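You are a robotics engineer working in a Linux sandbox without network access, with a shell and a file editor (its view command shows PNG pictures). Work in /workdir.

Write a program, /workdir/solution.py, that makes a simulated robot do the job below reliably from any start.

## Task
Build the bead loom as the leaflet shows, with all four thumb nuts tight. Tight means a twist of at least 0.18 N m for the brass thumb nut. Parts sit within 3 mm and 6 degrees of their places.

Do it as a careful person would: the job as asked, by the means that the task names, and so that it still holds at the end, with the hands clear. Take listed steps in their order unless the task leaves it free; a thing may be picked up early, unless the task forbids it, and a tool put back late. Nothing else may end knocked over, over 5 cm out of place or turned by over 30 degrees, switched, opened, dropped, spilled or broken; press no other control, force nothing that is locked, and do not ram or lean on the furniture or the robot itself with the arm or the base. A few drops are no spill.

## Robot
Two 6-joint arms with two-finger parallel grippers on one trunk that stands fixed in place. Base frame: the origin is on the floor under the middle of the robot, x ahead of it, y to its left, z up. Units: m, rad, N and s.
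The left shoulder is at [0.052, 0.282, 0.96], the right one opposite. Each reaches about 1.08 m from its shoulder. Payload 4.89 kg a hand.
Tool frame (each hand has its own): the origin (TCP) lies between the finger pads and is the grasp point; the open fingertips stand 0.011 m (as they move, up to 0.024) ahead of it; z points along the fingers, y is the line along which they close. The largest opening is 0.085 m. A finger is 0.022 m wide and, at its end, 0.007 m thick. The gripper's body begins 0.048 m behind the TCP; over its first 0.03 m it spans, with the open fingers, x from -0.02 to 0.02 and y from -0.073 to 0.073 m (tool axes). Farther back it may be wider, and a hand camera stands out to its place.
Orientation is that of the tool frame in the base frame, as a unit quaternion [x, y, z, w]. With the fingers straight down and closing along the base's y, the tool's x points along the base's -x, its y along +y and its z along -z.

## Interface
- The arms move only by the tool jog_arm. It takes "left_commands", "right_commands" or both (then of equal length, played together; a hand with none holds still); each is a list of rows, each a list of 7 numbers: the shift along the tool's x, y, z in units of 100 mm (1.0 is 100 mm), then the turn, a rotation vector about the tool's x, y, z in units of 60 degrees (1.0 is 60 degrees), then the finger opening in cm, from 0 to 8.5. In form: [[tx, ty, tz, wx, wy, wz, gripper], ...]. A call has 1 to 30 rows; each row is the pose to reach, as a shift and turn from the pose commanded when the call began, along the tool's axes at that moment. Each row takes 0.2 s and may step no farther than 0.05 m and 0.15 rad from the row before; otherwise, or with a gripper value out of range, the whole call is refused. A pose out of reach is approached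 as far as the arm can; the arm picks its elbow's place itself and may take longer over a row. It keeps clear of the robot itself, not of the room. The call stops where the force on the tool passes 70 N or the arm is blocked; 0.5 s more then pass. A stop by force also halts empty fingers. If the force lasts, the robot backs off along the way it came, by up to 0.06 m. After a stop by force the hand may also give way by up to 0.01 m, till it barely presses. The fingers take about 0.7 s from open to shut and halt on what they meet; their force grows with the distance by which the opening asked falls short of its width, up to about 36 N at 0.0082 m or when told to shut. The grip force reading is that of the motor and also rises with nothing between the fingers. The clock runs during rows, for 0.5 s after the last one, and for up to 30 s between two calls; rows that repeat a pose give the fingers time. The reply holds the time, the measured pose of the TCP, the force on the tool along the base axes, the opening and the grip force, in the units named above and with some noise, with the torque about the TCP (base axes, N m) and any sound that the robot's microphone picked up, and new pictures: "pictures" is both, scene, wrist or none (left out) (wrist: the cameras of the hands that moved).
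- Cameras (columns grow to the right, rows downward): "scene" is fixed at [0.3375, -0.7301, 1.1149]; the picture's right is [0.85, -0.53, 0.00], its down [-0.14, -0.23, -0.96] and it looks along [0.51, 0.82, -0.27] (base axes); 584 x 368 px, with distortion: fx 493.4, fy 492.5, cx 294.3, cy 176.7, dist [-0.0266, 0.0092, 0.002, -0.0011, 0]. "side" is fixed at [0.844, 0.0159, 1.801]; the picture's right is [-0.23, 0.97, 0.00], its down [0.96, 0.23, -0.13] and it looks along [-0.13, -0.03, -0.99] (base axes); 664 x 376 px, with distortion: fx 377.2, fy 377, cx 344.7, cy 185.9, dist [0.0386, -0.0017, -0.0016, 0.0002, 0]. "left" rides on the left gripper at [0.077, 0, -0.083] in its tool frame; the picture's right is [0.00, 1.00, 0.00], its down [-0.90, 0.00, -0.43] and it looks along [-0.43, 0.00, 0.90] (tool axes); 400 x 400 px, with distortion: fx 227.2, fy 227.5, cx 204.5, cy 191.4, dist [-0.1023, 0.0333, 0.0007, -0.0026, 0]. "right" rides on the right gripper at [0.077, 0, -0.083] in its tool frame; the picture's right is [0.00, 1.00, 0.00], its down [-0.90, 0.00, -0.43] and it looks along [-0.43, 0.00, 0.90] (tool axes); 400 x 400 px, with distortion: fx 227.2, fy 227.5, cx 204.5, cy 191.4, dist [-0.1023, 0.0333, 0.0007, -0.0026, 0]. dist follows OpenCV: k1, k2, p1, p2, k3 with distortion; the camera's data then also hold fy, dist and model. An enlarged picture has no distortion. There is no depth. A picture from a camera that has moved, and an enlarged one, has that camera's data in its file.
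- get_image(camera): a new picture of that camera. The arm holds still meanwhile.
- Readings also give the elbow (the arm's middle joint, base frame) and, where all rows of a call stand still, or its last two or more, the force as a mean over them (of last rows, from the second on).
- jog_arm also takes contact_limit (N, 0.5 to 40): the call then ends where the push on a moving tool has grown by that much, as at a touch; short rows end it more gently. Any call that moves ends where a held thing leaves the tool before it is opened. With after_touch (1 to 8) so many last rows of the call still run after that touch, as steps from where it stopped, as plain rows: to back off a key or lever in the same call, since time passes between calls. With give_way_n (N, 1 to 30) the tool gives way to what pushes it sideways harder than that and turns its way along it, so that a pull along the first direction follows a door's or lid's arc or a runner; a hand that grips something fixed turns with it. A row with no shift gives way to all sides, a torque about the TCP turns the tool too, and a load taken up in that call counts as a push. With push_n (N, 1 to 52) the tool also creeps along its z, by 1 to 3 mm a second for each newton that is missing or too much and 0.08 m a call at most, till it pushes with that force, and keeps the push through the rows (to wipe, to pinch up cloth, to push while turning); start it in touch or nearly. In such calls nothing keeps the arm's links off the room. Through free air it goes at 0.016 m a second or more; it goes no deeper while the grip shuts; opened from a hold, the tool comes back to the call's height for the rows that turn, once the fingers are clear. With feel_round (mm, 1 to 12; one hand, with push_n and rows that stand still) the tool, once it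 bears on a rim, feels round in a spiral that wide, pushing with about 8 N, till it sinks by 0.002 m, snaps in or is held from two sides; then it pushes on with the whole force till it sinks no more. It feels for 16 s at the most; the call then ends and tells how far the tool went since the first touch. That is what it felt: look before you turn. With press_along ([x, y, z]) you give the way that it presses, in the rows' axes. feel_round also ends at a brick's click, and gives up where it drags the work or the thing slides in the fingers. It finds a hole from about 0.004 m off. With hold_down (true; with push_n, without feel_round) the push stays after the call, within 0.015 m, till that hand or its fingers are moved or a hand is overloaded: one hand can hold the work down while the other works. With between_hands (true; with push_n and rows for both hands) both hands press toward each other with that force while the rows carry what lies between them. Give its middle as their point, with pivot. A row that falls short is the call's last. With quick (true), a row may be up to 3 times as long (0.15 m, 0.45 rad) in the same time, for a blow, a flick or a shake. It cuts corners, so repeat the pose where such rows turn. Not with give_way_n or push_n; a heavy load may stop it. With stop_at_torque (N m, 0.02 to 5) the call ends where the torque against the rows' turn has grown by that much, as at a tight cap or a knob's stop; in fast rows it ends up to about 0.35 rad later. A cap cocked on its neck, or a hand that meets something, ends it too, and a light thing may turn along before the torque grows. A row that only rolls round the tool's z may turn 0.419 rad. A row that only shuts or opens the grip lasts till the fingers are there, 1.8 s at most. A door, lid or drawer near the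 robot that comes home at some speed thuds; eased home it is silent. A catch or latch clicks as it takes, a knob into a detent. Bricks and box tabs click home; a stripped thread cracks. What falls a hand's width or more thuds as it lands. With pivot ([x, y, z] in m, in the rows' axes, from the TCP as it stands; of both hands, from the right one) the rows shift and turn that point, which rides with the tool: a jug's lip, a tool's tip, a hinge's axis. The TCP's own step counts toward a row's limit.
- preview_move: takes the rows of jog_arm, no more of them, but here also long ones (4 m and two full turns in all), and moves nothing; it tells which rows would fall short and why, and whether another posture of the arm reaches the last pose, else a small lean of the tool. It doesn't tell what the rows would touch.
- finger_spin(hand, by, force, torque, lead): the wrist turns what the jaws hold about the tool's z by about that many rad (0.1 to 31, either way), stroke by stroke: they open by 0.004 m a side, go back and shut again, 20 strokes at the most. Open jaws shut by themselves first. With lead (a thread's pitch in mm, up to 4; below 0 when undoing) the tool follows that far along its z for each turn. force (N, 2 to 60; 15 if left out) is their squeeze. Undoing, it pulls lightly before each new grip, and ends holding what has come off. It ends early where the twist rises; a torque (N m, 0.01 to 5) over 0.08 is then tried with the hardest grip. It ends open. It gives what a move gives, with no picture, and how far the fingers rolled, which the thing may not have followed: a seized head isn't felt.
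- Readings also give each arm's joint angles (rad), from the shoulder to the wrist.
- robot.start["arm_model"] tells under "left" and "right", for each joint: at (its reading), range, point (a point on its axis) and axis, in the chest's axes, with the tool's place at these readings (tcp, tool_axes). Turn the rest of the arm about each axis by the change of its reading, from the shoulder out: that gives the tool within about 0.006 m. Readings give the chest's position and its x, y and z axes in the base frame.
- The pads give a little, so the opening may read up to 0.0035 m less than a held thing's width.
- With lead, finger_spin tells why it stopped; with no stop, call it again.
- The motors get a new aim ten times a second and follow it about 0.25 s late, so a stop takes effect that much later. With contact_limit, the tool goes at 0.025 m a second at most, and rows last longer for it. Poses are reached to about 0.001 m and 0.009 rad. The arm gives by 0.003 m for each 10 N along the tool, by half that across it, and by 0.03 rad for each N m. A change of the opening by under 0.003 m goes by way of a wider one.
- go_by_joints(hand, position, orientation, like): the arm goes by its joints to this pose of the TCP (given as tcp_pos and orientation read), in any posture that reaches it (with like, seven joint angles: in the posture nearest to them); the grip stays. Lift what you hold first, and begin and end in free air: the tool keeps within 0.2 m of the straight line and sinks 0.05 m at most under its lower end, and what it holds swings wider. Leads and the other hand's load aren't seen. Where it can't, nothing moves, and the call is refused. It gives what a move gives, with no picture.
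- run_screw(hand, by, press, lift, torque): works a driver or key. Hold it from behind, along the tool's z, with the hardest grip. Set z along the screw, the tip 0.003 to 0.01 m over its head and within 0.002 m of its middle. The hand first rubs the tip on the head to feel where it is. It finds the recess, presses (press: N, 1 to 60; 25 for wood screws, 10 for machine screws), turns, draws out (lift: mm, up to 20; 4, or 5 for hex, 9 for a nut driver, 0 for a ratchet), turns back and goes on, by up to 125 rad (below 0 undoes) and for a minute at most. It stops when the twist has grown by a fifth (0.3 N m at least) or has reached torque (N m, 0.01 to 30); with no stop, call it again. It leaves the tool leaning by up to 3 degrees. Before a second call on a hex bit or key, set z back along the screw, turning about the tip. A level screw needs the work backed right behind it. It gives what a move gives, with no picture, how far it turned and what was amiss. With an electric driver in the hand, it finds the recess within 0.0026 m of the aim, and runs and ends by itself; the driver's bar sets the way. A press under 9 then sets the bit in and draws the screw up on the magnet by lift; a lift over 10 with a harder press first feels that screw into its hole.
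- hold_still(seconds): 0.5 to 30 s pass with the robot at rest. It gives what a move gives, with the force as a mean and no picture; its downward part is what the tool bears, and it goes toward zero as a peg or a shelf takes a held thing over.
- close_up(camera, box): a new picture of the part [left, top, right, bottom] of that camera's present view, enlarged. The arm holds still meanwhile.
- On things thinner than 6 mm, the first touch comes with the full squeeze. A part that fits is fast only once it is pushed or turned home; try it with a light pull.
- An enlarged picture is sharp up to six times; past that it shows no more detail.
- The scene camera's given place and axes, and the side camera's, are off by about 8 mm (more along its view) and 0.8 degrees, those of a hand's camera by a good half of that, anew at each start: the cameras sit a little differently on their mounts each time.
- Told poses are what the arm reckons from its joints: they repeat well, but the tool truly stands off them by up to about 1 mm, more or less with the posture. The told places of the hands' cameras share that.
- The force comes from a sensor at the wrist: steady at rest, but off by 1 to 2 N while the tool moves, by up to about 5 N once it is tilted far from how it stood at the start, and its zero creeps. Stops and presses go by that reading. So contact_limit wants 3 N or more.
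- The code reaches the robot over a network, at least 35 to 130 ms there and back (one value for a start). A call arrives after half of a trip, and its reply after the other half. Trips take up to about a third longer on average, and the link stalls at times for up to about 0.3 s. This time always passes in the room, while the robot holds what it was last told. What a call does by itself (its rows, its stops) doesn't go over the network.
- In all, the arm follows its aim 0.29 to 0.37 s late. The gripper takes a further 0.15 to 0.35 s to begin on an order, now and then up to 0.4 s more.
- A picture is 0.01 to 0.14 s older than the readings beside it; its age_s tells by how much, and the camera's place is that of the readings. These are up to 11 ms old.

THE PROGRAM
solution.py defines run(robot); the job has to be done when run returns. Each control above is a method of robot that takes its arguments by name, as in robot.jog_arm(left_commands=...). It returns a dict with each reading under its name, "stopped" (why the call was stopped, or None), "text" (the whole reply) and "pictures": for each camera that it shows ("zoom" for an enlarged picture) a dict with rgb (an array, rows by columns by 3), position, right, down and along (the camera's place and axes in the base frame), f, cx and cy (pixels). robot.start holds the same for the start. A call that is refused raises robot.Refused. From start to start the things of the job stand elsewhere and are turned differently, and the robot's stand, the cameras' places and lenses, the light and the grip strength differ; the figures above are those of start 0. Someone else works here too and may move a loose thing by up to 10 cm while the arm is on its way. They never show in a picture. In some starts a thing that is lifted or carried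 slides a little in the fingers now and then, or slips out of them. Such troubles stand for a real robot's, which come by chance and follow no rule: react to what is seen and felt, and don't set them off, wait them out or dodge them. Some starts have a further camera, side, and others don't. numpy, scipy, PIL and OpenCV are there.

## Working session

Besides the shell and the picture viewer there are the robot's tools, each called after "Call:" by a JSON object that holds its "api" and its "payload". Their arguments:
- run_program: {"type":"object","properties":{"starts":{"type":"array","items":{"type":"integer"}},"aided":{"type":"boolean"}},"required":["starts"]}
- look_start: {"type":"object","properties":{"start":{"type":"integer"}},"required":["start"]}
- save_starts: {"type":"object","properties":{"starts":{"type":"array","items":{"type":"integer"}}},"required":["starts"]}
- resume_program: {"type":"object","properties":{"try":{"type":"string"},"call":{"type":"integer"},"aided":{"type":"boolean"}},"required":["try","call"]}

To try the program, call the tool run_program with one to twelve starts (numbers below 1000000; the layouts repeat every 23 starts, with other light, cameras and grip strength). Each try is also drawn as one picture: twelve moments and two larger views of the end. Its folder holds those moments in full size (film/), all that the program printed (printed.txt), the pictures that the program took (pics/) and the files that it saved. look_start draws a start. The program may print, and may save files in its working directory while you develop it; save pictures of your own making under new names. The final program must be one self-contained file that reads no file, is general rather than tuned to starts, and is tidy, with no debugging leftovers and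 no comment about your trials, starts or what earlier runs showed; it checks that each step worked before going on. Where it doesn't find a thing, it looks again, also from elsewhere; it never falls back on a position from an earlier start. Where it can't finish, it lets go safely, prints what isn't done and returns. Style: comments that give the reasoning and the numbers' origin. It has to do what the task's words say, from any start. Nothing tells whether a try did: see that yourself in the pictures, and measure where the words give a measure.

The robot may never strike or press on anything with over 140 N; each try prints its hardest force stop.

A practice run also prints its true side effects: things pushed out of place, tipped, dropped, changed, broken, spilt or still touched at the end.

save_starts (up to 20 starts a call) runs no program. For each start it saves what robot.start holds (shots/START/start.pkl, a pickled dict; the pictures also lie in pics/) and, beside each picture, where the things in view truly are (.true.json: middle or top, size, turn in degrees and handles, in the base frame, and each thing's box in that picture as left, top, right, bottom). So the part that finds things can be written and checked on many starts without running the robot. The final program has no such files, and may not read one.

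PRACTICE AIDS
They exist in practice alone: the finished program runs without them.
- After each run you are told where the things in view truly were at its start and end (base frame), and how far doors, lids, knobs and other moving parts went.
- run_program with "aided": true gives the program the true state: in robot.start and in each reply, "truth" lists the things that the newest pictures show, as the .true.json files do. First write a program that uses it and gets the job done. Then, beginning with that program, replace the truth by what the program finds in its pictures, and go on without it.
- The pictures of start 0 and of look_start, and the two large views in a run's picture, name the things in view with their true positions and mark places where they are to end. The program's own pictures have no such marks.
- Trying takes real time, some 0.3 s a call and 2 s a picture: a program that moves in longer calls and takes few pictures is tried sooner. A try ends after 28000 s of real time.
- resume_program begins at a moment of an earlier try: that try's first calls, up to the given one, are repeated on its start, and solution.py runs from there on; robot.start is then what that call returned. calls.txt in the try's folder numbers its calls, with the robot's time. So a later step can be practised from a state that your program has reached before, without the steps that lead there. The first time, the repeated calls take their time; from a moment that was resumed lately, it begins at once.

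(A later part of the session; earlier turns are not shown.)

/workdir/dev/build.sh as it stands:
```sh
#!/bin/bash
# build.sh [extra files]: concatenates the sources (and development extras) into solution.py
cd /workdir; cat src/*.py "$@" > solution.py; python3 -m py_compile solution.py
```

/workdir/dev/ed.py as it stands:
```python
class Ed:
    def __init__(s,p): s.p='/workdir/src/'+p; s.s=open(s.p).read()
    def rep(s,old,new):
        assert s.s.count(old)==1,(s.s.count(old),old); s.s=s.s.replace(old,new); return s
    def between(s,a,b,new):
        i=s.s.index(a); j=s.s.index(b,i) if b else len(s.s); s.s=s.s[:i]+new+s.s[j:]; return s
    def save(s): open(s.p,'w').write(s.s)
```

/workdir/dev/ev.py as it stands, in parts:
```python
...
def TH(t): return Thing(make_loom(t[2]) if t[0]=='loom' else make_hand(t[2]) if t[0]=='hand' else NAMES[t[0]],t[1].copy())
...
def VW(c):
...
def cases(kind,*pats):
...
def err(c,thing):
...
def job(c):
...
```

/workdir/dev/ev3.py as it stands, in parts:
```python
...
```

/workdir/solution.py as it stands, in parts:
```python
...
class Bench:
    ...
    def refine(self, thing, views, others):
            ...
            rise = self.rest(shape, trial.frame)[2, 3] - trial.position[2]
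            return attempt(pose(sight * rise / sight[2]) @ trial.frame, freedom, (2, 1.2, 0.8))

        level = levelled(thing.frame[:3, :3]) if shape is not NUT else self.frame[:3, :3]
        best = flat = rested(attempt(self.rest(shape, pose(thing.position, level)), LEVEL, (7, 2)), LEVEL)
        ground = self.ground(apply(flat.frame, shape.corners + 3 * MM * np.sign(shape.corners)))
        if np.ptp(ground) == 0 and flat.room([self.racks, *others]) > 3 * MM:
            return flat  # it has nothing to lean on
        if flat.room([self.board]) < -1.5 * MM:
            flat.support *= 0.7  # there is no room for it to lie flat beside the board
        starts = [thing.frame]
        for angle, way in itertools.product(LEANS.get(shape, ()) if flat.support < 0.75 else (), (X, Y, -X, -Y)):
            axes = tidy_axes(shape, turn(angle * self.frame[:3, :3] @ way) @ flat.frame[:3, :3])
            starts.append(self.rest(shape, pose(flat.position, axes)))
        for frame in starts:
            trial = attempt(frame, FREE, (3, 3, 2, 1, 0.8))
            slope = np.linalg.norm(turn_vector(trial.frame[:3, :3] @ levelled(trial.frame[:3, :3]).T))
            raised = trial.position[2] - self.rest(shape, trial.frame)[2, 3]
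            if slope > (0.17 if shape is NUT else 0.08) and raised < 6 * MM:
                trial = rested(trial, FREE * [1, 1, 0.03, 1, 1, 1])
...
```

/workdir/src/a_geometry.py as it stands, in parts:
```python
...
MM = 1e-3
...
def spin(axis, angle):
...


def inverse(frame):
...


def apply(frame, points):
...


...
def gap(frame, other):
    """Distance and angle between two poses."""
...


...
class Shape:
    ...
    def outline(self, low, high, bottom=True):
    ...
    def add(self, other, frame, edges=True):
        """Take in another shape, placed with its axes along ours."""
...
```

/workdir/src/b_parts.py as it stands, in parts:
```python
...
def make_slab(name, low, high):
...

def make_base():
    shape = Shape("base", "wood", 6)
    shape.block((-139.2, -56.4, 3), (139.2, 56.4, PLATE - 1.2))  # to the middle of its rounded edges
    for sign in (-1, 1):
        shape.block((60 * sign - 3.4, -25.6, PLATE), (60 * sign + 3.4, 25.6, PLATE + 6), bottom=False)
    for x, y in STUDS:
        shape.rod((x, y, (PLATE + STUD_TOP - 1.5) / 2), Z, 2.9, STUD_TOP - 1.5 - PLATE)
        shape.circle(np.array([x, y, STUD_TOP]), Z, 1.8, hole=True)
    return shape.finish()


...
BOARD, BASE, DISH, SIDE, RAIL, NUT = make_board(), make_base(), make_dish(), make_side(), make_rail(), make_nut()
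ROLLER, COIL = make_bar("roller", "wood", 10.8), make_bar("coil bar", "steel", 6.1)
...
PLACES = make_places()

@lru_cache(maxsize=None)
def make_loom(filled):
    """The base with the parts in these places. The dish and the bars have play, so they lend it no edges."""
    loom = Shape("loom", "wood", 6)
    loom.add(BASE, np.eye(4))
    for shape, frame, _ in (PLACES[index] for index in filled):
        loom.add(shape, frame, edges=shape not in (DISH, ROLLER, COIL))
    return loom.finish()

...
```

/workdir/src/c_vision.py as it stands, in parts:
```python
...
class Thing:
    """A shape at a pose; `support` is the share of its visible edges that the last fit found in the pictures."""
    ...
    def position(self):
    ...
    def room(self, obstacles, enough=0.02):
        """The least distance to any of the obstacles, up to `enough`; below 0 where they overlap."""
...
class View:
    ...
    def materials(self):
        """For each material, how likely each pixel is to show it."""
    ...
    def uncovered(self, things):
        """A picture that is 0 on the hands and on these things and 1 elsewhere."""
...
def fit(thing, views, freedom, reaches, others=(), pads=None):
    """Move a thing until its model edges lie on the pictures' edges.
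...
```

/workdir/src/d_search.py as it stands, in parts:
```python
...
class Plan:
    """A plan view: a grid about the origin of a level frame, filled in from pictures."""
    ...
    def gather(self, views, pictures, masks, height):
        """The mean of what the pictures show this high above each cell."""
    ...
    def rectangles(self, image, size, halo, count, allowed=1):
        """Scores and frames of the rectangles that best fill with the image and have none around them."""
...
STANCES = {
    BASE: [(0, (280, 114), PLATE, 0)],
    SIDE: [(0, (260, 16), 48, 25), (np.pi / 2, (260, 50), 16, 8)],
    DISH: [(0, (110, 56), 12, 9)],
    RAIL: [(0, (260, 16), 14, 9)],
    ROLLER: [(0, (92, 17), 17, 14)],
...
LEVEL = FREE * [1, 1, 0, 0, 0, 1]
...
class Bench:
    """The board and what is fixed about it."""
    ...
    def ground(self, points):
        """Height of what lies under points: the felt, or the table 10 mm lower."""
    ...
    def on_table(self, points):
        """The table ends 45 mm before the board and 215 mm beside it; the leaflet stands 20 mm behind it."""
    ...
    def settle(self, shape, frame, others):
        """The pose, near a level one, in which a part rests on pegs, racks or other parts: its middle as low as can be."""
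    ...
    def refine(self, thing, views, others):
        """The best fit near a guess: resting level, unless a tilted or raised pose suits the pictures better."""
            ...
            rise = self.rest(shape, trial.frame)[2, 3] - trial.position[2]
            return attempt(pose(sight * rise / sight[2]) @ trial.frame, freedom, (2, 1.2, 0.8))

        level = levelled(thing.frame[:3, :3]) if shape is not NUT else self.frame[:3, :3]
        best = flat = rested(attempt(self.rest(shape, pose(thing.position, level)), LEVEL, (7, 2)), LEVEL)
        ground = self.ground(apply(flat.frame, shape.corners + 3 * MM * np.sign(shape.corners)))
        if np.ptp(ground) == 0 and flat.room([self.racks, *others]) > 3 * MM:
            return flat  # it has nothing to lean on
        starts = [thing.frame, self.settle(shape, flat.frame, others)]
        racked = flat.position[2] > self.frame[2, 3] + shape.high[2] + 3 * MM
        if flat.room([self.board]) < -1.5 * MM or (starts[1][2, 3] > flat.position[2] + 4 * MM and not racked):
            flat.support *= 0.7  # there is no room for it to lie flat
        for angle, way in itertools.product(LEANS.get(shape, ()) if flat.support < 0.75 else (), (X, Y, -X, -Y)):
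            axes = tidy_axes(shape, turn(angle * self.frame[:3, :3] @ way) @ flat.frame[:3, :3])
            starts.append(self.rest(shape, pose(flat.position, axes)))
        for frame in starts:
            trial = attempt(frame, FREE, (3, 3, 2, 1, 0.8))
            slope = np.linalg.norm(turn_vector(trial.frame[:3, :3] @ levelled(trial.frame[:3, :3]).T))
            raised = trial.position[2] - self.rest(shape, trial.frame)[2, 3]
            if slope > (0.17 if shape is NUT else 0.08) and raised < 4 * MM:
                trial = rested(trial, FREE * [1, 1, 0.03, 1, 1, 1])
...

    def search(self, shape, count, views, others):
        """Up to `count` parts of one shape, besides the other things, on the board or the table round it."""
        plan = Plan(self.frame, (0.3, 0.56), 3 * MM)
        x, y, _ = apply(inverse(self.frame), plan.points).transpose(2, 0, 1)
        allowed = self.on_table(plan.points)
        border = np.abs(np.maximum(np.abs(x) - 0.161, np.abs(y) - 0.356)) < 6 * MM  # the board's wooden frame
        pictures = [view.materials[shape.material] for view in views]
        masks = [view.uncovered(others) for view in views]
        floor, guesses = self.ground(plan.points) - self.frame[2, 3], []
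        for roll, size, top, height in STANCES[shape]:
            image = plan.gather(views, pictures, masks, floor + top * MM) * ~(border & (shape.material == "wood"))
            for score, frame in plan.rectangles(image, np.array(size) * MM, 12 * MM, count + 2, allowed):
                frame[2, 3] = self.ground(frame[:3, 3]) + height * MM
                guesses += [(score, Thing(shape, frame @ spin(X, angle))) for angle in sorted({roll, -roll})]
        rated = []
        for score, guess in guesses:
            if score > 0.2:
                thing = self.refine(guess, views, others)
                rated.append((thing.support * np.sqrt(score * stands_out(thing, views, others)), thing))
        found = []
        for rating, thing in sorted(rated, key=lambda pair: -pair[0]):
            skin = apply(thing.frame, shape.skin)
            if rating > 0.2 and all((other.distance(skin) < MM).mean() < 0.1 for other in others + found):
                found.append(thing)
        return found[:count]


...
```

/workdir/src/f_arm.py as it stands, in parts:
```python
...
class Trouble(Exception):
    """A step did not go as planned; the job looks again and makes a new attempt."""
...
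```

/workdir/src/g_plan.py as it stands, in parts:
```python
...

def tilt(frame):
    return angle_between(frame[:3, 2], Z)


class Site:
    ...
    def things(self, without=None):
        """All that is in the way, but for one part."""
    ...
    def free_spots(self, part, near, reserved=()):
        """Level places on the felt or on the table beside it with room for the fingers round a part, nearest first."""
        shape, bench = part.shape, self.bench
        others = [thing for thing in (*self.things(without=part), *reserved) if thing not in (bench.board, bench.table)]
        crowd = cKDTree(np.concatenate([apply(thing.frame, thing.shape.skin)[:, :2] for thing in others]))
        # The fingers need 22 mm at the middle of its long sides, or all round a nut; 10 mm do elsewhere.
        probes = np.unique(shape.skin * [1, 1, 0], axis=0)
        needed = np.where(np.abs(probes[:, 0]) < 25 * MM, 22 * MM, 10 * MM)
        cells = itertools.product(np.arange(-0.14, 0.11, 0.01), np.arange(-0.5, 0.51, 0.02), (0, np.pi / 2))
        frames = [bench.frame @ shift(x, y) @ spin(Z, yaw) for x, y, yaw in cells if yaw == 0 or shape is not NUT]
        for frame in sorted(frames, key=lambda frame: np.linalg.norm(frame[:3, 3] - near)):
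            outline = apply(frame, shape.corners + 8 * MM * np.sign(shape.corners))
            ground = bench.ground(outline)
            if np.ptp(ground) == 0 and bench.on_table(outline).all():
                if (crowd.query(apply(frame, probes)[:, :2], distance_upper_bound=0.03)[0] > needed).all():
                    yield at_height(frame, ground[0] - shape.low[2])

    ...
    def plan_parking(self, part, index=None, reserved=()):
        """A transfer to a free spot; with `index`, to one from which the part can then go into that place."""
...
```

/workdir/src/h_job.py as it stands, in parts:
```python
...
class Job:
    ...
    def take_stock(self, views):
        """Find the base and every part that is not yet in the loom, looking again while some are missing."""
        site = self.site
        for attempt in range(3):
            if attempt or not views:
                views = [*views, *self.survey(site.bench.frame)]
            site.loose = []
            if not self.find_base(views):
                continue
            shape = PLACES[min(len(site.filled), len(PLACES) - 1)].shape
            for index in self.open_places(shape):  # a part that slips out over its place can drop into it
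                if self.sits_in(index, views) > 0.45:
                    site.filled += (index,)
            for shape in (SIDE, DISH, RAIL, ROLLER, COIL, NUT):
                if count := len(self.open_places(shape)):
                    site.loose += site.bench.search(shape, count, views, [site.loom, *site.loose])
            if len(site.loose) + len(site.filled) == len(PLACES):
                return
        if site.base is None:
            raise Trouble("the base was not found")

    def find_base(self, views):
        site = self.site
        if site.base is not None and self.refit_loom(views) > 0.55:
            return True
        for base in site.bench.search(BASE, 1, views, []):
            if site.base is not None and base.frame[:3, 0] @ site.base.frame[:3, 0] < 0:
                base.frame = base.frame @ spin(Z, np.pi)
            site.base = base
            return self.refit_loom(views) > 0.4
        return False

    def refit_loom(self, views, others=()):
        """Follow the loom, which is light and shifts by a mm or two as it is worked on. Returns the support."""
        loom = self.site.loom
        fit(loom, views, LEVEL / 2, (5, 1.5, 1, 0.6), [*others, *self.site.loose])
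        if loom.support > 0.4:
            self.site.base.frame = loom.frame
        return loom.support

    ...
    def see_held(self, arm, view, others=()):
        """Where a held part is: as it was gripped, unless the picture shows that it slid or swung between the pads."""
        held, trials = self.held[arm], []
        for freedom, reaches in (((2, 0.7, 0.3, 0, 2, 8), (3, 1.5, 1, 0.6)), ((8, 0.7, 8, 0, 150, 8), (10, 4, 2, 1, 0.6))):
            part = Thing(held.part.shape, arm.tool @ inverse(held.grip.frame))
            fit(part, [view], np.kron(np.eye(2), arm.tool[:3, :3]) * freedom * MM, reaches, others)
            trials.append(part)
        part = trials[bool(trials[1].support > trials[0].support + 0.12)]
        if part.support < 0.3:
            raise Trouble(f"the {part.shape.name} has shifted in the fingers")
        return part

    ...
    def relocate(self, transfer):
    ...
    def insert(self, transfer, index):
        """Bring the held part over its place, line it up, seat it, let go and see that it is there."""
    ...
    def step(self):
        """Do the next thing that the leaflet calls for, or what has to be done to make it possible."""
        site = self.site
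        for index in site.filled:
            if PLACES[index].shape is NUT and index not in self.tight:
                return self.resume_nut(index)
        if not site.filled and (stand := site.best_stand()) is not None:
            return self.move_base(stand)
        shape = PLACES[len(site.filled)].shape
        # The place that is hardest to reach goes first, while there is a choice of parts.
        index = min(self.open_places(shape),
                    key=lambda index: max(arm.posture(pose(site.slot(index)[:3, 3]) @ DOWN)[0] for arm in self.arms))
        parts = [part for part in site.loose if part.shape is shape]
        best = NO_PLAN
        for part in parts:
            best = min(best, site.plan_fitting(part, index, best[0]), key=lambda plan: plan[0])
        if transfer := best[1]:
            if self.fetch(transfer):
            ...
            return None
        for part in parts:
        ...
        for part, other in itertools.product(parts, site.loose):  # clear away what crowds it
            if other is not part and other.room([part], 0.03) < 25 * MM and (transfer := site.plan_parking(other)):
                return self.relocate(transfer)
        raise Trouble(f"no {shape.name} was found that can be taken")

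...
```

```bash
cd /workdir/dev; cat > ev1.py <<'E'
from ev import *
import collections
R=collections.defaultdict(list)
for c in cases('refine',*sys.argv[1:]):
    t0=time.time(); r=Bench(c['bench']).refine(TH(c['thing']),VW(c),[TH(o) for o in c['others']]); e=err(c,r)
    if e is None: continue
    R[r.shape.name].append(np.r_[np.abs(e),r.support,time.time()-t0])
    if np.abs(e[:3]).max()>2.5 or abs(e[3])>2 or r.support<0.6 or (abs(e[4])>4 and r.shape not in (ROLLER,COIL)): print(c['run'],c['n'],r.shape.name,e,'s=%.2f'%r.support,'%.1fs'%(time.time()-t0))
for k,v in R.items(): print(k,len(v),np.median(v,axis=0))
E
python3 ev1.py 015 016 2>&1 | tail -32; python3 ev3.py 015 016_start13 016_start7 016_start3 | tail -30
```

```text
015_start18 125 side [-0.46 -0.61  0.57 -0.06  0.  ] s=0.59 0.1s
015_start2 39 side [ 0.34  0.16 -0.13 -0.    0.  ] s=0.59 0.1s
015_start3 65 side [ 1.04 -0.12  0.54 -0.09  0.  ] s=0.60 0.1s
015_start3 83 side [ 0.33 -0.03  0.54 -0.04  0.  ] s=0.57 0.1s
015_start6 81 side [ 0.56 -0.84  0.62 -0.11  0.  ] s=0.54 0.1s
016_start13 50 dish [-0.74 -1.04  5.72  0.94  9.74] s=0.74 0.2s
016_start3 65 side [ 0.91 -0.34  0.55 -0.03  0.  ] s=0.60 0.1s
016_start3 81 side [ 0.61 -0.41  0.55  0.06  0.  ] s=0.59 0.1s
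016_start7 28 dish [ 0.61  0.76 -0.32  0.08  0.  ] s=0.56 0.1s
016_start7 38 dish [ 0.06  0.83 -0.32 -0.06  0.  ] s=0.45 0.1s
016_start7 52 dish [-0.27  1.07 -0.32 -0.11  0.  ] s=0.44 0.1s
016_start7 111 side [-41.5    0.38  -4.32   0.15  -9.  ] s=0.15 0.1s
016_start7 113 side [-46.21   0.06  -4.32   0.18  -9.  ] s=0.16 0.1s
016_start7 160 side [  0.74 -43.11  -0.32   0.33   0.  ] s=0.30 0.0s
016_start9 77 side [ 0.12 -0.06 -0.01 -0.16  0.  ] s=0.60 0.1s
016_start9 189 coil bar [ 1.15  0.23  2.44 -2.77 14.01] s=0.74 0.1s
016_start9 226 coil bar [ 3.46 -0.04 -6.91 -1.97  0.  ] s=0.46 0.1s
016_start9 288 coil bar [101.69 -15.33 -54.91  -3.36   0.  ] s=0.03 0.1s
dish 25 [0.44 0.57 0.57 0.28 0.   0.74 0.09]
base 14 [0.34 0.5  0.55 0.19 0.   0.82 0.05]
side 22 [0.55 0.4  0.55 0.16 0.   0.6  0.1 ]
roller 12 [0.73 0.18 0.55 0.07 0.   0.79 0.08]
nut 32 [0.58 0.31 0.55 0.   0.   0.85 0.08]
coil bar 14 [0.88 0.41 0.78 0.08 0.   0.76 0.11]
rail 6 [0.67 0.57 0.55 0.05 0.   0.91 0.08]
015_start18 50 coil bar [ 881.66 -276.97  766.57] rot [0.   0.   2.35] s=0.63 [-3.34  4.03  0.57  2.35  0.  ]
015_start18 50 coil bar [ 750.58 -277.89  766.57] rot [0.   0.   5.65] s=0.55 [0.58 3.11 0.57 5.65 0.  ]
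015_start18 75 coil bar [ 749.1  -277.9   766.57] rot [-0.    0.   -6.03] s=0.56 [-0.9   3.1   0.57 -6.03  0.  ]
015_start3 25 coil bar [ 882.8  -276.36  766.54] rot [-0.    0.   -3.06] s=0.52 [-2.2   4.64  0.54 -3.06  0.  ]
016_start13 92 dish [900.8  343.63 767.75] rot [12.3  10.39 90.96] s=0.65 [-10.2   -0.37   2.75   1.31  14.45]
016_start7 25 nut [ 688.35 -224.58  751.2 ] rot [ 36.74 -42.24 -91.09] s=0.64 [  1.35  -1.58  -0.8    0.   -13.25]
016_start7 93 side [856.62 249.52 757.68] rot [90.   0.1  0.1] s=0.40 [ 1.62  0.52 -3.32  0.12 -8.  ]
016_start3 25 coil bar [ 882.25 -277.82  766.55] rot [-0.    0.   -0.38] s=0.49 [-2.75  3.18  0.55 -0.38  0.  ]
016_start3 400 base MISSING 1
base 7 mean [ 0.26 -0.35  0.37 -0.2   0.    0.75] sd [0.48 0.54 0.39 0.18 0.   0.07] smin 0.64
side 23 mean [ 0.5  -0.49  0.22 -0.   -0.35  0.63] sd [0.55 0.43 0.85 0.24 1.63 0.15] smin 0.40
dish 10 mean [-0.62 -0.1   0.65 -0.18  1.45  0.79] sd [3.28 0.58 0.78 0.61 4.34 0.08] smin 0.65
rail 26 mean [ 0.32 -0.05  0.36  0.02  0.    0.81] sd [0.76 0.86 0.43 0.14 0.   0.1 ] smin 0.57
roller 24 mean [-0.25 -0.46  0.32  0.16  0.    0.75] sd [0.77 0.29 0.43 0.78 0.   0.04] smin 0.68
coil bar 25 mean [-0.82  0.99  0.34  0.05  0.    0.62] sd [1.22 1.64 0.43 1.88 0.   0.06] smin 0.48
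nut 68 mean [ 0.38 -0.16  0.39  0.   -0.43  0.81] sd [0.59 0.91 0.46 0.   1.81 0.06] smin 0.64
125s
```

```bash
cd /workdir/dev; cat > /tmp/e4.py <<'E'
import sys; sys.path.insert(0,'/workdir/dev')
from ed import Ed
e=Ed('d_search.py')
e.rep('''        starts = [thing.frame, self.settle(shape, flat.frame, others)]
        racked = flat.position[2] > self.frame[2, 3] + shape.high[2] + 3 * MM
        if flat.room([self.board]) < -1.5 * MM or (starts[1][2, 3] > flat.position[2] + 4 * MM and not racked):
            flat.support *= 0.7  # there is no room for it to lie flat
''','''        if flat.room([self.board]) < -1.5 * MM:
            flat.support *= 0.7  # there is no room for it to lie flat beside the board
        starts = [thing.frame, self.settle(shape, flat.frame, others)]
''')
e.between('    def search(','        rated = []','''    def guesses(self, shape, count, views, others):
        """Scores and rough poses of the patches on the board or the table that have a part's colour and outline."""
        plan = Plan(self.frame, (0.3, 0.56), 3 * MM)
        x, y, _ = apply(inverse(self.frame), plan.points).transpose(2, 0, 1)
        allowed = self.on_table(plan.points)
        border = np.abs(np.maximum(np.abs(x) - 0.161, np.abs(y) - 0.356)) < 6 * MM  # the board's wooden frame
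        pictures = [view.materials[shape.material] for view in views]
        masks = [view.uncovered(others) for view in views]
        floor, guesses = self.ground(plan.points) - self.frame[2, 3], []
        for roll, size, top, height in STANCES[shape]:
            image = plan.gather(views, pictures, masks, floor + top * MM) * ~(border & (shape.material == "wood"))
            for score, frame in plan.rectangles(image, np.array(size) * MM, 12 * MM, count, allowed):
                frame[2, 3] = self.ground(frame[:3, 3]) + height * MM
                guesses += [(score, Thing(shape, frame @ spin(X, angle))) for angle in sorted({roll, -roll})]
        return guesses

    def search(self, shape, count, views, others):
        """Up to `count` parts of one shape, besides the other things, on the board or the table round it."""
''')
e.rep("        for score, guess in guesses:\n","        for score, guess in self.guesses(shape, count + 2, views, others):\n")
e.save()
E
python3 /tmp/e4.py; cat > ev11.py <<'E'
# finding the loom anew, with whatever is on it
from ev import *
seen=set()
for c in cases('refit_loom',*sys.argv[1:]):
    if len(c['views'])<5 or (c['run'],c['filled']) in seen: continue
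    seen.add((c['run'],c['filled'])); j=job(c); V=VW(c); b=j.site.bench; t0=time.time(); out=[]
    for score,g in b.guesses(BASE,3,V,[]):
        if g.frame[:3,0]@c['base'][:3,0]<0: g.frame=g.frame@spin(Z,np.pi)
        d0=gap(g.frame,c['base']); L=Thing(make_loom(c['filled']),g.frame)
        fit(L,V,LEVEL*2,(20,4)); fit(L,V,LEVEL/2,(5,1.5,1,0.6))
        out.append('sc %.2f d0 %.0f/%.2f -> %.1f s=%.2f'%(score,d0[0]*1e3,d0[1],gap(L.frame,c['base'])[0]*1e3,L.support))
    print(c['run'],len(c['filled']),' | '.join(out),'%.0fs'%(time.time()-t0))
E
python3 ev11.py 015 016
```

```text
015_start18 0 sc 0.63 d0 3/0.00 -> 0.4 s=0.77 | sc 0.24 d0 154/0.04 -> 166.3 s=0.18 | sc 0.24 d0 436/0.17 -> 435.0 s=0.08 1s
015_start2 0 sc 0.85 d0 2/0.00 -> 0.1 s=0.83 | sc 0.31 d0 152/0.00 -> 166.3 s=0.22 | sc 0.27 d0 431/0.26 -> 418.2 s=0.06 1s
015_start3 0 sc 0.87 d0 3/0.01 -> 0.2 s=0.63 | sc 0.33 d0 154/0.01 -> 169.1 s=0.19 | sc 0.31 d0 573/0.01 -> 564.9 s=0.05 1s
015_start6 0 sc 0.92 d0 3/0.00 -> 0.3 s=0.76 | sc 0.35 d0 152/0.00 -> 167.2 s=0.23 | sc 0.32 d0 568/0.00 -> 554.9 s=0.09 1s
016_start13 0 sc 0.92 d0 1/0.01 -> 0.5 s=0.81 | sc 0.34 d0 153/0.03 -> 142.4 s=0.19 | sc 0.28 d0 451/0.14 -> 457.9 s=0.10 1s
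016_start13 6 sc 0.26 d0 353/0.35 -> 366.8 s=0.06 | sc 0.25 d0 205/1.57 -> 210.6 s=0.25 | sc 0.21 d0 137/1.57 -> 132.3 s=0.27 2s
016_start13 9 sc 0.35 d0 490/0.01 -> 482.0 s=0.04 | sc 0.25 d0 320/0.01 -> 313.4 s=0.12 | sc 0.24 d0 6/0.01 -> 8.3 s=0.36 2s
016_start3 0 sc 0.87 d0 3/0.00 -> 1.7 s=0.63 | sc 0.33 d0 153/0.00 -> 163.4 s=0.16 | sc 0.30 d0 568/0.00 -> 563.6 s=0.04 1s
016_start3 10 sc 0.25 d0 573/0.35 -> 574.2 s=0.06 | sc 0.25 d0 294/0.35 -> 289.1 s=0.09 | sc 0.23 d0 203/0.22 -> 199.7 s=0.10 2s
016_start3 11 sc 0.24 d0 402/0.38 -> 403.2 s=0.01 | sc 0.19 d0 1/0.01 -> 1.5 s=0.60 | sc 0.18 d0 208/0.36 -> 224.4 s=0.08 2s
016_start3 12 sc 0.29 d0 542/0.00 -> 528.5 s=0.02 | sc 0.27 d0 205/0.00 -> 198.1 s=0.08 | sc 0.24 d0 386/0.13 -> 391.6 s=0.11 1s
016_start3 13 sc 0.24 d0 303/0.35 -> 307.6 s=0.06 | sc 0.23 d0 577/0.34 -> 593.4 s=0.05 | sc 0.21 d0 205/0.22 -> 201.6 s=0.07 2s
016_start7 0 sc 0.93 d0 2/0.00 -> 0.6 s=0.77 | sc 0.39 d0 603/0.00 -> 604.7 s=0.09 | sc 0.34 d0 152/0.04 -> 135.0 s=0.18 1s
016_start7 1 sc 0.65 d0 2/0.01 -> 0.6 s=0.77 | sc 0.32 d0 153/0.01 -> 144.1 s=0.18 | sc 0.28 d0 139/1.54 -> 144.6 s=0.19 1s
016_start7 2 sc 0.48 d0 2/0.02 -> 1.5 s=0.77 | sc 0.35 d0 378/0.37 -> 371.1 s=0.04 | sc 0.30 d0 154/0.02 -> 159.9 s=0.21 1s
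016_start7 10 sc 0.38 d0 488/0.02 -> 496.9 s=0.06 | sc 0.27 d0 348/0.02 -> 354.0 s=0.11 | sc 0.27 d0 170/0.02 -> 158.9 s=0.13 1s
016_start7 11 sc 0.23 d0 173/0.25 -> 170.2 s=0.08 | sc 0.21 d0 3/0.03 -> 1.4 s=0.66 | sc 0.20 d0 498/1.19 -> 515.2 s=0.06 2s
016_start7 12 sc 0.34 d0 375/0.42 -> 384.1 s=0.05 | sc 0.22 d0 7/0.03 -> 0.6 s=0.72 | sc 0.20 d0 397/0.40 -> 401.6 s=0.06 2s
016_start9 0 sc 0.92 d0 3/0.00 -> 0.3 s=0.84 | sc 0.35 d0 152/0.04 -> 167.0 s=0.21 | sc 0.31 d0 565/0.00 -> 570.4 s=0.02 1s
016_start9 5 sc 0.25 d0 232/1.57 -> 242.4 s=0.22 | sc 0.21 d0 529/0.70 -> 518.5 s=0.09 | sc 0.19 d0 124/0.05 -> 120.9 s=0.22 2s
016_start9 6 sc 0.26 d0 235/1.56 -> 229.0 s=0.24 | sc 0.26 d0 385/0.36 -> 384.5 s=0.05 | sc 0.18 d0 352/0.43 -> 347.6 s=0.09 2s
```

```bash
cd /workdir/dev; cat > /tmp/e5.py <<'E'
import sys; sys.path.insert(0,'/workdir/dev')
from ed import Ed
e=Ed('d_search.py')
e.rep('''        pictures = [view.materials[shape.material] for view in views]
''','''        materials = ("wood", "dark", "teal") if shape is BASE else (shape.material,)  # the base may carry parts
        pictures = [sum(view.materials[name] for name in materials) for view in views]
''')
e.save()
E
python3 /tmp/e5.py;python3 ev11.py 015 016
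```

```text
015_start18 0 sc 0.56 d0 3/0.00 -> 0.4 s=0.77 | sc 0.45 d0 224/1.57 -> 244.4 s=0.36 | sc 0.39 d0 122/1.53 -> 116.0 s=0.25 1s
015_start2 0 sc 0.79 d0 2/0.00 -> 0.1 s=0.83 | sc 0.40 d0 113/1.48 -> 114.9 s=0.27 | sc 0.37 d0 306/1.57 -> 322.2 s=0.23 1s
015_start3 0 sc 0.79 d0 5/0.01 -> 0.4 s=0.62 | sc 0.45 d0 227/1.56 -> 242.4 s=0.26 | sc 0.38 d0 222/1.56 -> 244.4 s=0.23 1s
015_start6 0 sc 0.84 d0 3/0.00 -> 0.3 s=0.76 | sc 0.49 d0 224/1.57 -> 244.6 s=0.27 | sc 0.37 d0 224/1.57 -> 245.1 s=0.28 1s
016_start13 0 sc 0.82 d0 4/0.01 -> 0.5 s=0.81 | sc 0.44 d0 382/1.45 -> 402.7 s=0.21 | sc 0.39 d0 107/1.39 -> 114.7 s=0.26 1s
016_start13 6 sc 0.61 d0 8/0.01 -> 0.9 s=0.80 | sc 0.35 d0 198/1.53 -> 184.0 s=0.27 | sc 0.28 d0 106/1.48 -> 116.9 s=0.30 2s
016_start13 9 sc 0.60 d0 6/0.01 -> 8.3 s=0.36 | sc 0.36 d0 519/0.01 -> 524.6 s=0.04 | sc 0.27 d0 340/0.01 -> 343.6 s=0.12 2s
016_start3 0 sc 0.79 d0 6/0.00 -> 1.8 s=0.64 | sc 0.45 d0 228/1.57 -> 243.4 s=0.25 | sc 0.38 d0 221/1.57 -> 243.5 s=0.24 1s
016_start3 10 sc 0.58 d0 7/0.00 -> 0.9 s=0.64 | sc 0.30 d0 285/0.26 -> 283.7 s=0.10 | sc 0.29 d0 206/0.17 -> 206.5 s=0.09 2s
016_start3 11 sc 0.57 d0 5/0.01 -> 1.5 s=0.60 | sc 0.34 d0 396/0.38 -> 397.4 s=0.06 | sc 0.29 d0 393/0.36 -> 402.0 s=0.06 2s
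016_start3 12 sc 0.54 d0 3/0.00 -> 1.5 s=0.62 | sc 0.37 d0 206/0.00 -> 199.1 s=0.10 | sc 0.31 d0 457/0.13 -> 457.4 s=0.07 2s
016_start3 13 sc 0.55 d0 7/0.00 -> 0.3 s=0.64 | sc 0.28 d0 208/0.22 -> 202.3 s=0.07 | sc 0.26 d0 118/1.53 -> 114.5 s=0.28 3s
016_start7 0 sc 0.81 d0 2/0.00 -> 0.6 s=0.77 | sc 0.50 d0 229/1.57 -> 247.8 s=0.27 | sc 0.48 d0 119/1.57 -> 116.1 s=0.28 1s
016_start7 1 sc 0.80 d0 2/0.01 -> 0.6 s=0.77 | sc 0.61 d0 240/1.56 -> 253.7 s=0.25 | sc 0.38 d0 153/0.01 -> 144.1 s=0.18 1s
016_start7 2 sc 0.54 d0 2/0.02 -> 1.5 s=0.77 | sc 0.38 d0 182/1.55 -> 182.8 s=0.21 | sc 0.32 d0 381/0.37 -> 380.5 s=0.05 2s
016_start7 10 sc 0.48 d0 5/0.02 -> 2.6 s=0.66 | sc 0.39 d0 488/0.02 -> 496.9 s=0.06 | sc 0.29 d0 174/0.02 -> 164.0 s=0.17 2s
016_start7 11 sc 0.50 d0 3/0.03 -> 1.4 s=0.66 | sc 0.25 d0 118/1.51 -> 116.9 s=0.25 | sc 0.25 d0 173/0.25 -> 170.2 s=0.08 3s
016_start7 12 sc 0.46 d0 7/0.03 -> 0.6 s=0.72 | sc 0.32 d0 377/0.38 -> 383.6 s=0.05 | sc 0.29 d0 408/0.32 -> 413.6 s=0.05 2s
016_start9 0 sc 0.84 d0 3/0.00 -> 0.3 s=0.84 | sc 0.40 d0 119/1.53 -> 117.0 s=0.28 | sc 0.40 d0 423/1.57 -> 440.1 s=0.11 1s
016_start9 5 sc 0.48 d0 2/0.01 -> 0.4 s=0.81 | sc 0.34 d0 235/1.57 -> 242.5 s=0.23 | sc 0.27 d0 117/1.57 -> 115.5 s=0.28 2s
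016_start9 6 sc 0.44 d0 14/0.01 -> 0.1 s=0.81 | sc 0.37 d0 235/1.56 -> 229.0 s=0.24 | sc 0.35 d0 361/0.34 -> 370.2 s=0.09 2s
```

```bash
cd /workdir/dev; cat > /tmp/e6.py <<'E'
import sys; sys.path.insert(0,'/workdir/dev')
from ed import Ed
e=Ed('h_job.py')
e.between('    def find_base(','    def refit_loom(','''    def find_base(self, views):
        """Try the loom, as far as it is built, where it last stood and wherever the pictures suggest."""
        site, trials = self.site, []
        starts = [guess.frame for _, guess in site.bench.guesses(BASE, 3, views, [])]
        if site.base is not None:  # it looks the same when turned half round, but its places are numbered
            last = site.base.frame
            starts = [last, *(frame @ spin(Z, np.pi * (frame[:3, 0] @ last[:3, 0] < 0)) for frame in starts)]
        for frame, reach in itertools.product(starts, (6, 18)):
            trials.append(Thing(make_loom(site.filled), frame))
            fit(trials[-1], views, 2 * LEVEL, (reach, 4))
            fit(trials[-1], views, LEVEL / 2, (5, 1.5, 1, 0.6))
        best = max(trials, key=lambda trial: trial.support)
        if best.support > 0.45:
            site.base = Thing(BASE, best.frame, best.support)
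        return best.support > 0.45

''')
e.rep('''        if part.support < 0.3:
            raise Trouble(f"the {part.shape.name} has shifted''','''        if part.support < 0.4:
            raise Trouble(f"the {part.shape.name} has shifted''')
e.rep('''        if site.base is None:
            raise Trouble("the base was not found")
''','''        if not site.loose and len(site.filled) < len(PLACES):
            raise Trouble("neither the base nor the parts were found")
''')
e.save()
E
python3 /tmp/e6.py; cat dry.py | head -60; ./build.sh dev/x_dev.py
```

```text
# planning-only run over the saved layouts
from common import *
def layout(n):
    st=pickle.load(open(f'/workdir/shots/{n}/start.pkl','rb'))
    T=[t for f in glob.glob(f'/workdir/shots/{n}/**/*.true.json',recursive=True) for t in (lambda j:j if isinstance(j,list) else j.get('things',j))(json.load(open(f)))]
    b,P=truths([dict(truth=T)])
    for p in P:
        if p.shape is NUT: p.frame=pose(p.position,b.frame[:3,:3])
        if p.shape in(NUT,DISH) and p.tilt>5:
            l=apply(inverse(b.frame),p.position); out=-X if abs(l[0])-0.165>abs(l[1])-0.36 else np.sign(l[1])*Y
            p.frame=pose(p.position,tidy_axes(p.shape,turn(np.radians(p.tilt)*np.cross(Z,b.frame[:3,:3]@out))@p.frame[:3,:3]))
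    return st,b,P
class Rob:
    class Refused(Exception): pass
def brief(site,t):
    l=lambda f:apply(inverse(site.bench.frame),f[:3,3])[:2]*1000
    g=t.grip; f=g.frame
    return '%s %s'%(t.arm.name[0].upper(),t.part.shape.name[:4])+'(%d,%d)'%tuple(l(t.part.frame))+(' g%.2f'%g.cost if g.cost else '')+''.join(' lean%.2f'%angle_between(x[:3,2],-Z) if angle_between(x[:3,2],-Z)>0.02 else '' for x in(t.pick,t.drop))
class Dry(Job):
    def fetch(self,t): self.log.append(brief(self.site,t)+' sp%d/%d'%(t.arm.spare(t.pick)*1000,t.arm.spare(self.site.raised(t.drop,t.part.shape,t.grip))*1000)); return True
    def set_down(self,arm,drop): pass
    def relocate(self,t):
        self.fetch(t); f=t.drop@inverse(t.grip.frame); t.part.frame=pose(f[:3,3],tidy_axes(t.part.shape,f[:3,:3]))
        self.log[-1]+=' PARK(%d,%d)'%tuple(apply(inverse(self.site.bench.frame),f[:3,3])[:2]*1000)
    def insert(self,t,i): self.site.loose.remove(t.part); self.site.filled+=(i,)
    def start_nut(self,t,i): self.insert(t,i); self.tight.add(i)
    def stand_up(self,g,t,i):
        self.fetch(g); d=self.site.plan_drop(t,[self.site.slot(i)]); self.log[-1]+=' HANDOVER u%d '%(g.grip.frame[0,3]*1000)+('ok' if d is not None else 'aside')
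        if d is not None: self.insert(t,i)
        else:
            d=self.site.plan_drop(t,self.site.free_spots(t.part,t.pick[:3,3])); t.part.frame=d@inverse(t.grip.frame)
if __name__=='__main__':
  for n in map(int,sys.argv[1:]) if len(sys.argv)>1 else range(20):
    st,b,P=layout(n); r=Rob(); r.start=st; j=Dry(r); j.log=[]
    j.site=Site(Bench(b.frame),j.arms); j.site.base=[p for p in P if p.shape is BASE][0]; j.site.loose=[p for p in P if p.shape is not BASE]
    t0=time.time(); worst=0
    try:
        for _ in range(40):
            if len(j.tight)==4: break
            t1=time.time(); j.step(); worst=max(worst,time.time()-t1)
    except Trouble as e: j.log.append('TROUBLE '+str(e))
    print(n,b.position[:2],len(j.log),'%.0fs worst %.0f'%(time.time()-t0,worst),' | '.join(j.log),flush=True)
```

```bash
cd /workdir/dev; (python3 dry.py 0 1 2 4 5 6 8 10 11 12 > d1.txt 2>&1 &  python3 dry.py 3 7 9 13 14 15 16 17 18 19 > d2.txt 2>&1; wait); cat d1.txt d2.txt | awk '{print $1,$2,$3,$4,$5,$6,$7,$8}'; grep -c TROUBLE d1.txt d2.txt; grep -h "^5 \|^17 " d1.txt d2.txt
```

```text
0 [0.81 0.02] 17 2s worst 0 R
1 [0.86 0.03] 17 12s worst 11 L
2 [0.63 0.52] 13 0s worst 0 L
4 [0.81 0.12] 17 16s worst 15 L
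5 [ 0.86 -0.02] 17 2s worst 0
6 [0.81 0.07] 17 22s worst 19 L
8 [0.81 0.07] 16 19s worst 18 L
10 [ 0.86 -0.02] 17 20s worst 19
11 [0.86 0.07] 19 7s worst 5 L
12 [0.86 0.02] 19 6s worst 4 L
3 [0.81 0.02] 15 1s worst 0 L
7 [0.86 0.02] 17 21s worst 19 L
9 [0.86 0.07] 17 1s worst 0 L
13 [0.86 0.12] 40 34s worst 7 L
14 [0.81 0.12] 19 8s worst 6 R
15 [ 0.81 -0.02] 16 1s worst 0
16 [ 0.81 -0.02] 16 1s worst 0
17 [0.81 0.07] 16 1s worst 0 L
18 [0.81 0.02] 16 1s worst 0 R
19 [ 0.81 -0.02] 16 1s worst 0
d1.txt:0
d2.txt:0
5 [ 0.86 -0.02] 17 2s worst 0 L nut(-42,-71) g0.22 lean0.15 lean0.15 sp47/130 PARK(-9,240) | L nut(-23,-14) sp22/170 PARK(-89,240) | R base(65,0) sp27/115 PARK(-55,6) | L dish(-181,-84) g0.40 lean0.23 sp156/47 | L side(0,190) g0.12 sp95/13 | L side(53,411) g0.45 lean0.79 sp117/124 HANDOVER u45 ok | L roll(75,308) sp39/97 | L roll(-59,308) lean0.25 sp173/24 | R coil(75,-306) sp44/25 | R coil(-59,-306) sp180/100 | R rail(0,-240) sp110/30 | R rail(0,-190) g0.25 sp74/87 | L nut(-9,240) sp109/35 | R nut(-121,-346) sp246/51 | L nut(-89,240) sp187/105 | L nut(-174,160) g0.22 lean0.53 lean0.15 sp215/240 PARK(-140,180) | L nut(-140,180) sp215/53
17 [0.81 0.07] 16 1s worst 0 L nut(-20,81) sp149/234 PARK(-130,80) | L base(64,0) sp51/116 PARK(-35,-7) | L dish(-111,380) lean0.19 sp283/114 | L side(0,190) sp157/72 | L side(0,245) sp167/143 | L roll(74,309) sp99/58 | L roll(-60,309) sp235/155 | R coil(74,-306) sp78/88 | R coil(-60,-306) lean0.25 sp210/40 | R rail(0,-240) sp133/13 | R rail(0,-190) g0.47 lean0.15 lean0.15 sp176/116 | L nut(-130,80) sp252/55 | L nut(-74,154) sp224/97 | R nut(-43,-375) sp210/106 | L nut(-173,210) g0.22 lean0.79 lean0.15 sp83/238 PARK(-140,200) | L nut(-140,200) sp266/169
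```

```bash
cd /workdir/dev; grep -h "^13 " d2.txt | tr '|' '\n' | head -24
```

```text
13 [0.86 0.12] 40 34s worst 7 L dish(-74,75) sp169/180 PARK(-79,420) 
 L side(-162,227) sp283/151 PARK(-69,480) 
 L nut(-153,-93) sp171/235 PARK(-140,160) 
 L nut(-105,-34) sp158/114 PARK(-9,200) 
 L base(46,13) sp47/151 PARK(-104,-21) 
 L side(-69,480) sp172/151 PARK(-69,480) 
 L side(-69,480) sp172/151 PARK(-69,480) 
 L side(-69,480) sp172/151 PARK(-69,480) 
 L side(-69,480) sp172/151 PARK(-69,480) 
 L side(-69,480) sp172/151 PARK(-69,480) 
 L side(-69,480) sp172/151 PARK(-69,480) 
 L side(-69,480) sp172/151 PARK(-69,480) 
 L side(-69,480) sp172/151 PARK(-69,480) 
 L side(-69,480) sp172/151 PARK(-69,480) 
 L side(-69,480) sp172/151 PARK(-69,480) 
 L side(-69,480) sp172/151 PARK(-69,480) 
 L side(-69,480) sp172/151 PARK(-69,480) 
 L side(-69,480) sp172/151 PARK(-69,480) 
 L side(-69,480) sp172/151 PARK(-69,480) 
 L side(-69,480) sp172/151 PARK(-69,480) 
 L side(-69,480) sp172/151 PARK(-69,480) 
 L side(-69,480) sp172/151 PARK(-69,480) 
 L side(-69,480) sp172/151 PARK(-69,480) 
 L side(-69,480) sp172/151 PARK(-69,480) 
```

```bash
cd /workdir/dev; cat > /tmp/e7.py <<'E'
import sys; sys.path.insert(0,'/workdir/dev')
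from ed import Ed
e=Ed('g_plan.py')
e.rep('''def tilt(frame):''','''def elbow_room(part):
    """The space that the fingers need round a part."""
    return Thing(make_margin(part.shape), part.frame if tilt(part.frame) < 1 else part.frame @ spin(X, np.pi / 2))


def tilt(frame):''') if False else None
e.rep('''        others = [thing for thing in (*self.things(without=part), *reserved) if thing not in (bench.board, bench.table)]
''','''        others = [thing for thing in (*self.things(without=part), *reserved) if thing not in (bench.board, bench.table)]
        others += [Thing(make_margin(other.shape), other.frame) for other in self.loose if other is not part]
''')
e.save()
e=Ed('b_parts.py')
e.rep('''def make_base():''','''@lru_cache(maxsize=None)
def make_margin(shape):
    """The room that the fingers need beside the middle of a part."""
    half = (min(shape.high[0] / MM + 8, 40), shape.high[1] / MM + 24, shape.high[2] / MM + 16)
    return make_slab("margin", np.negative(half), half)


def make_base():''')
e.save()
e=Ed('h_job.py')
e.rep('''            if other is not part and other.room([part], 0.03) < 25 * MM and (transfer := site.plan_parking(other)):
                return self.relocate(transfer)
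''','''            crowds = other is not part and other.room([Thing(make_margin(shape), part.frame)]) < 5 * MM
            if crowds and (transfer := site.plan_parking(other)):
                return self.relocate(transfer)
''')
e.save()
E
python3 /tmp/e7.py;(python3 dry.py 0 1 2 4 5 6 8 10 11 12 > d1.txt 2>&1 &  python3 dry.py 3 7 9 13 14 15 16 17 18 19 > d2.txt 2>&1; wait); cat d1.txt d2.txt | sed 's/\[.*\]//' | awk '{printf "%s n%s %s | ", $1,$2,$3}'; grep -c TROUBLE d1.txt d2.txt; grep -h "^13 " d1.txt d2.txt
```

```text
0 n17 1s | 1 n17 12s | 2 n13 0s | 4 n17 16s | 5 n17 1s | 6 n17 21s | 8 n16 19s | 10 n17 20s | 11 n19 8s | 12 n19 6s | 3 n15 1s | 7 n17 19s | 9 n17 1s | 13 n18 8s | 14 n19 6s | 15 n17 8s | 16 n16 1s | 17 n16 1s | 18 n17 2s | 19 n16 1s | d1.txt:0
d2.txt:0
13 [0.86 0.12] 18 8s worst 7 L dish(-74,75) sp169/180 PARK(-79,420) | L side(-162,227) sp283/80 PARK(0,500) | R nut(-153,-93) sp136/233 PARK(-140,-399) | L nut(-105,-34) sp158/114 PARK(-9,200) | L base(46,13) sp47/151 PARK(-104,-21) | L dish(-79,420) sp197/147 | L side(0,500) sp98/105 | L side(120,390) g0.85 lean0.79 sp44/152 HANDOVER u45 ok | L roll(75,309) sp49/94 | L roll(-59,309) sp185/185 | R coil(-59,-306) sp147/87 | R coil(75,-306) g0.08 lean0.25 sp24/41 | R rail(0,-240) sp68/9 | R rail(0,-190) sp49/73 | L nut(-88,192) sp208/89 | L nut(-9,200) sp130/128 | R nut(-140,-399) sp252/102 | R nut(77,-378) sp31/41
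```

```bash
cd /workdir; dev/build.sh dev/x_dev.py
```

```text
(no output)
```

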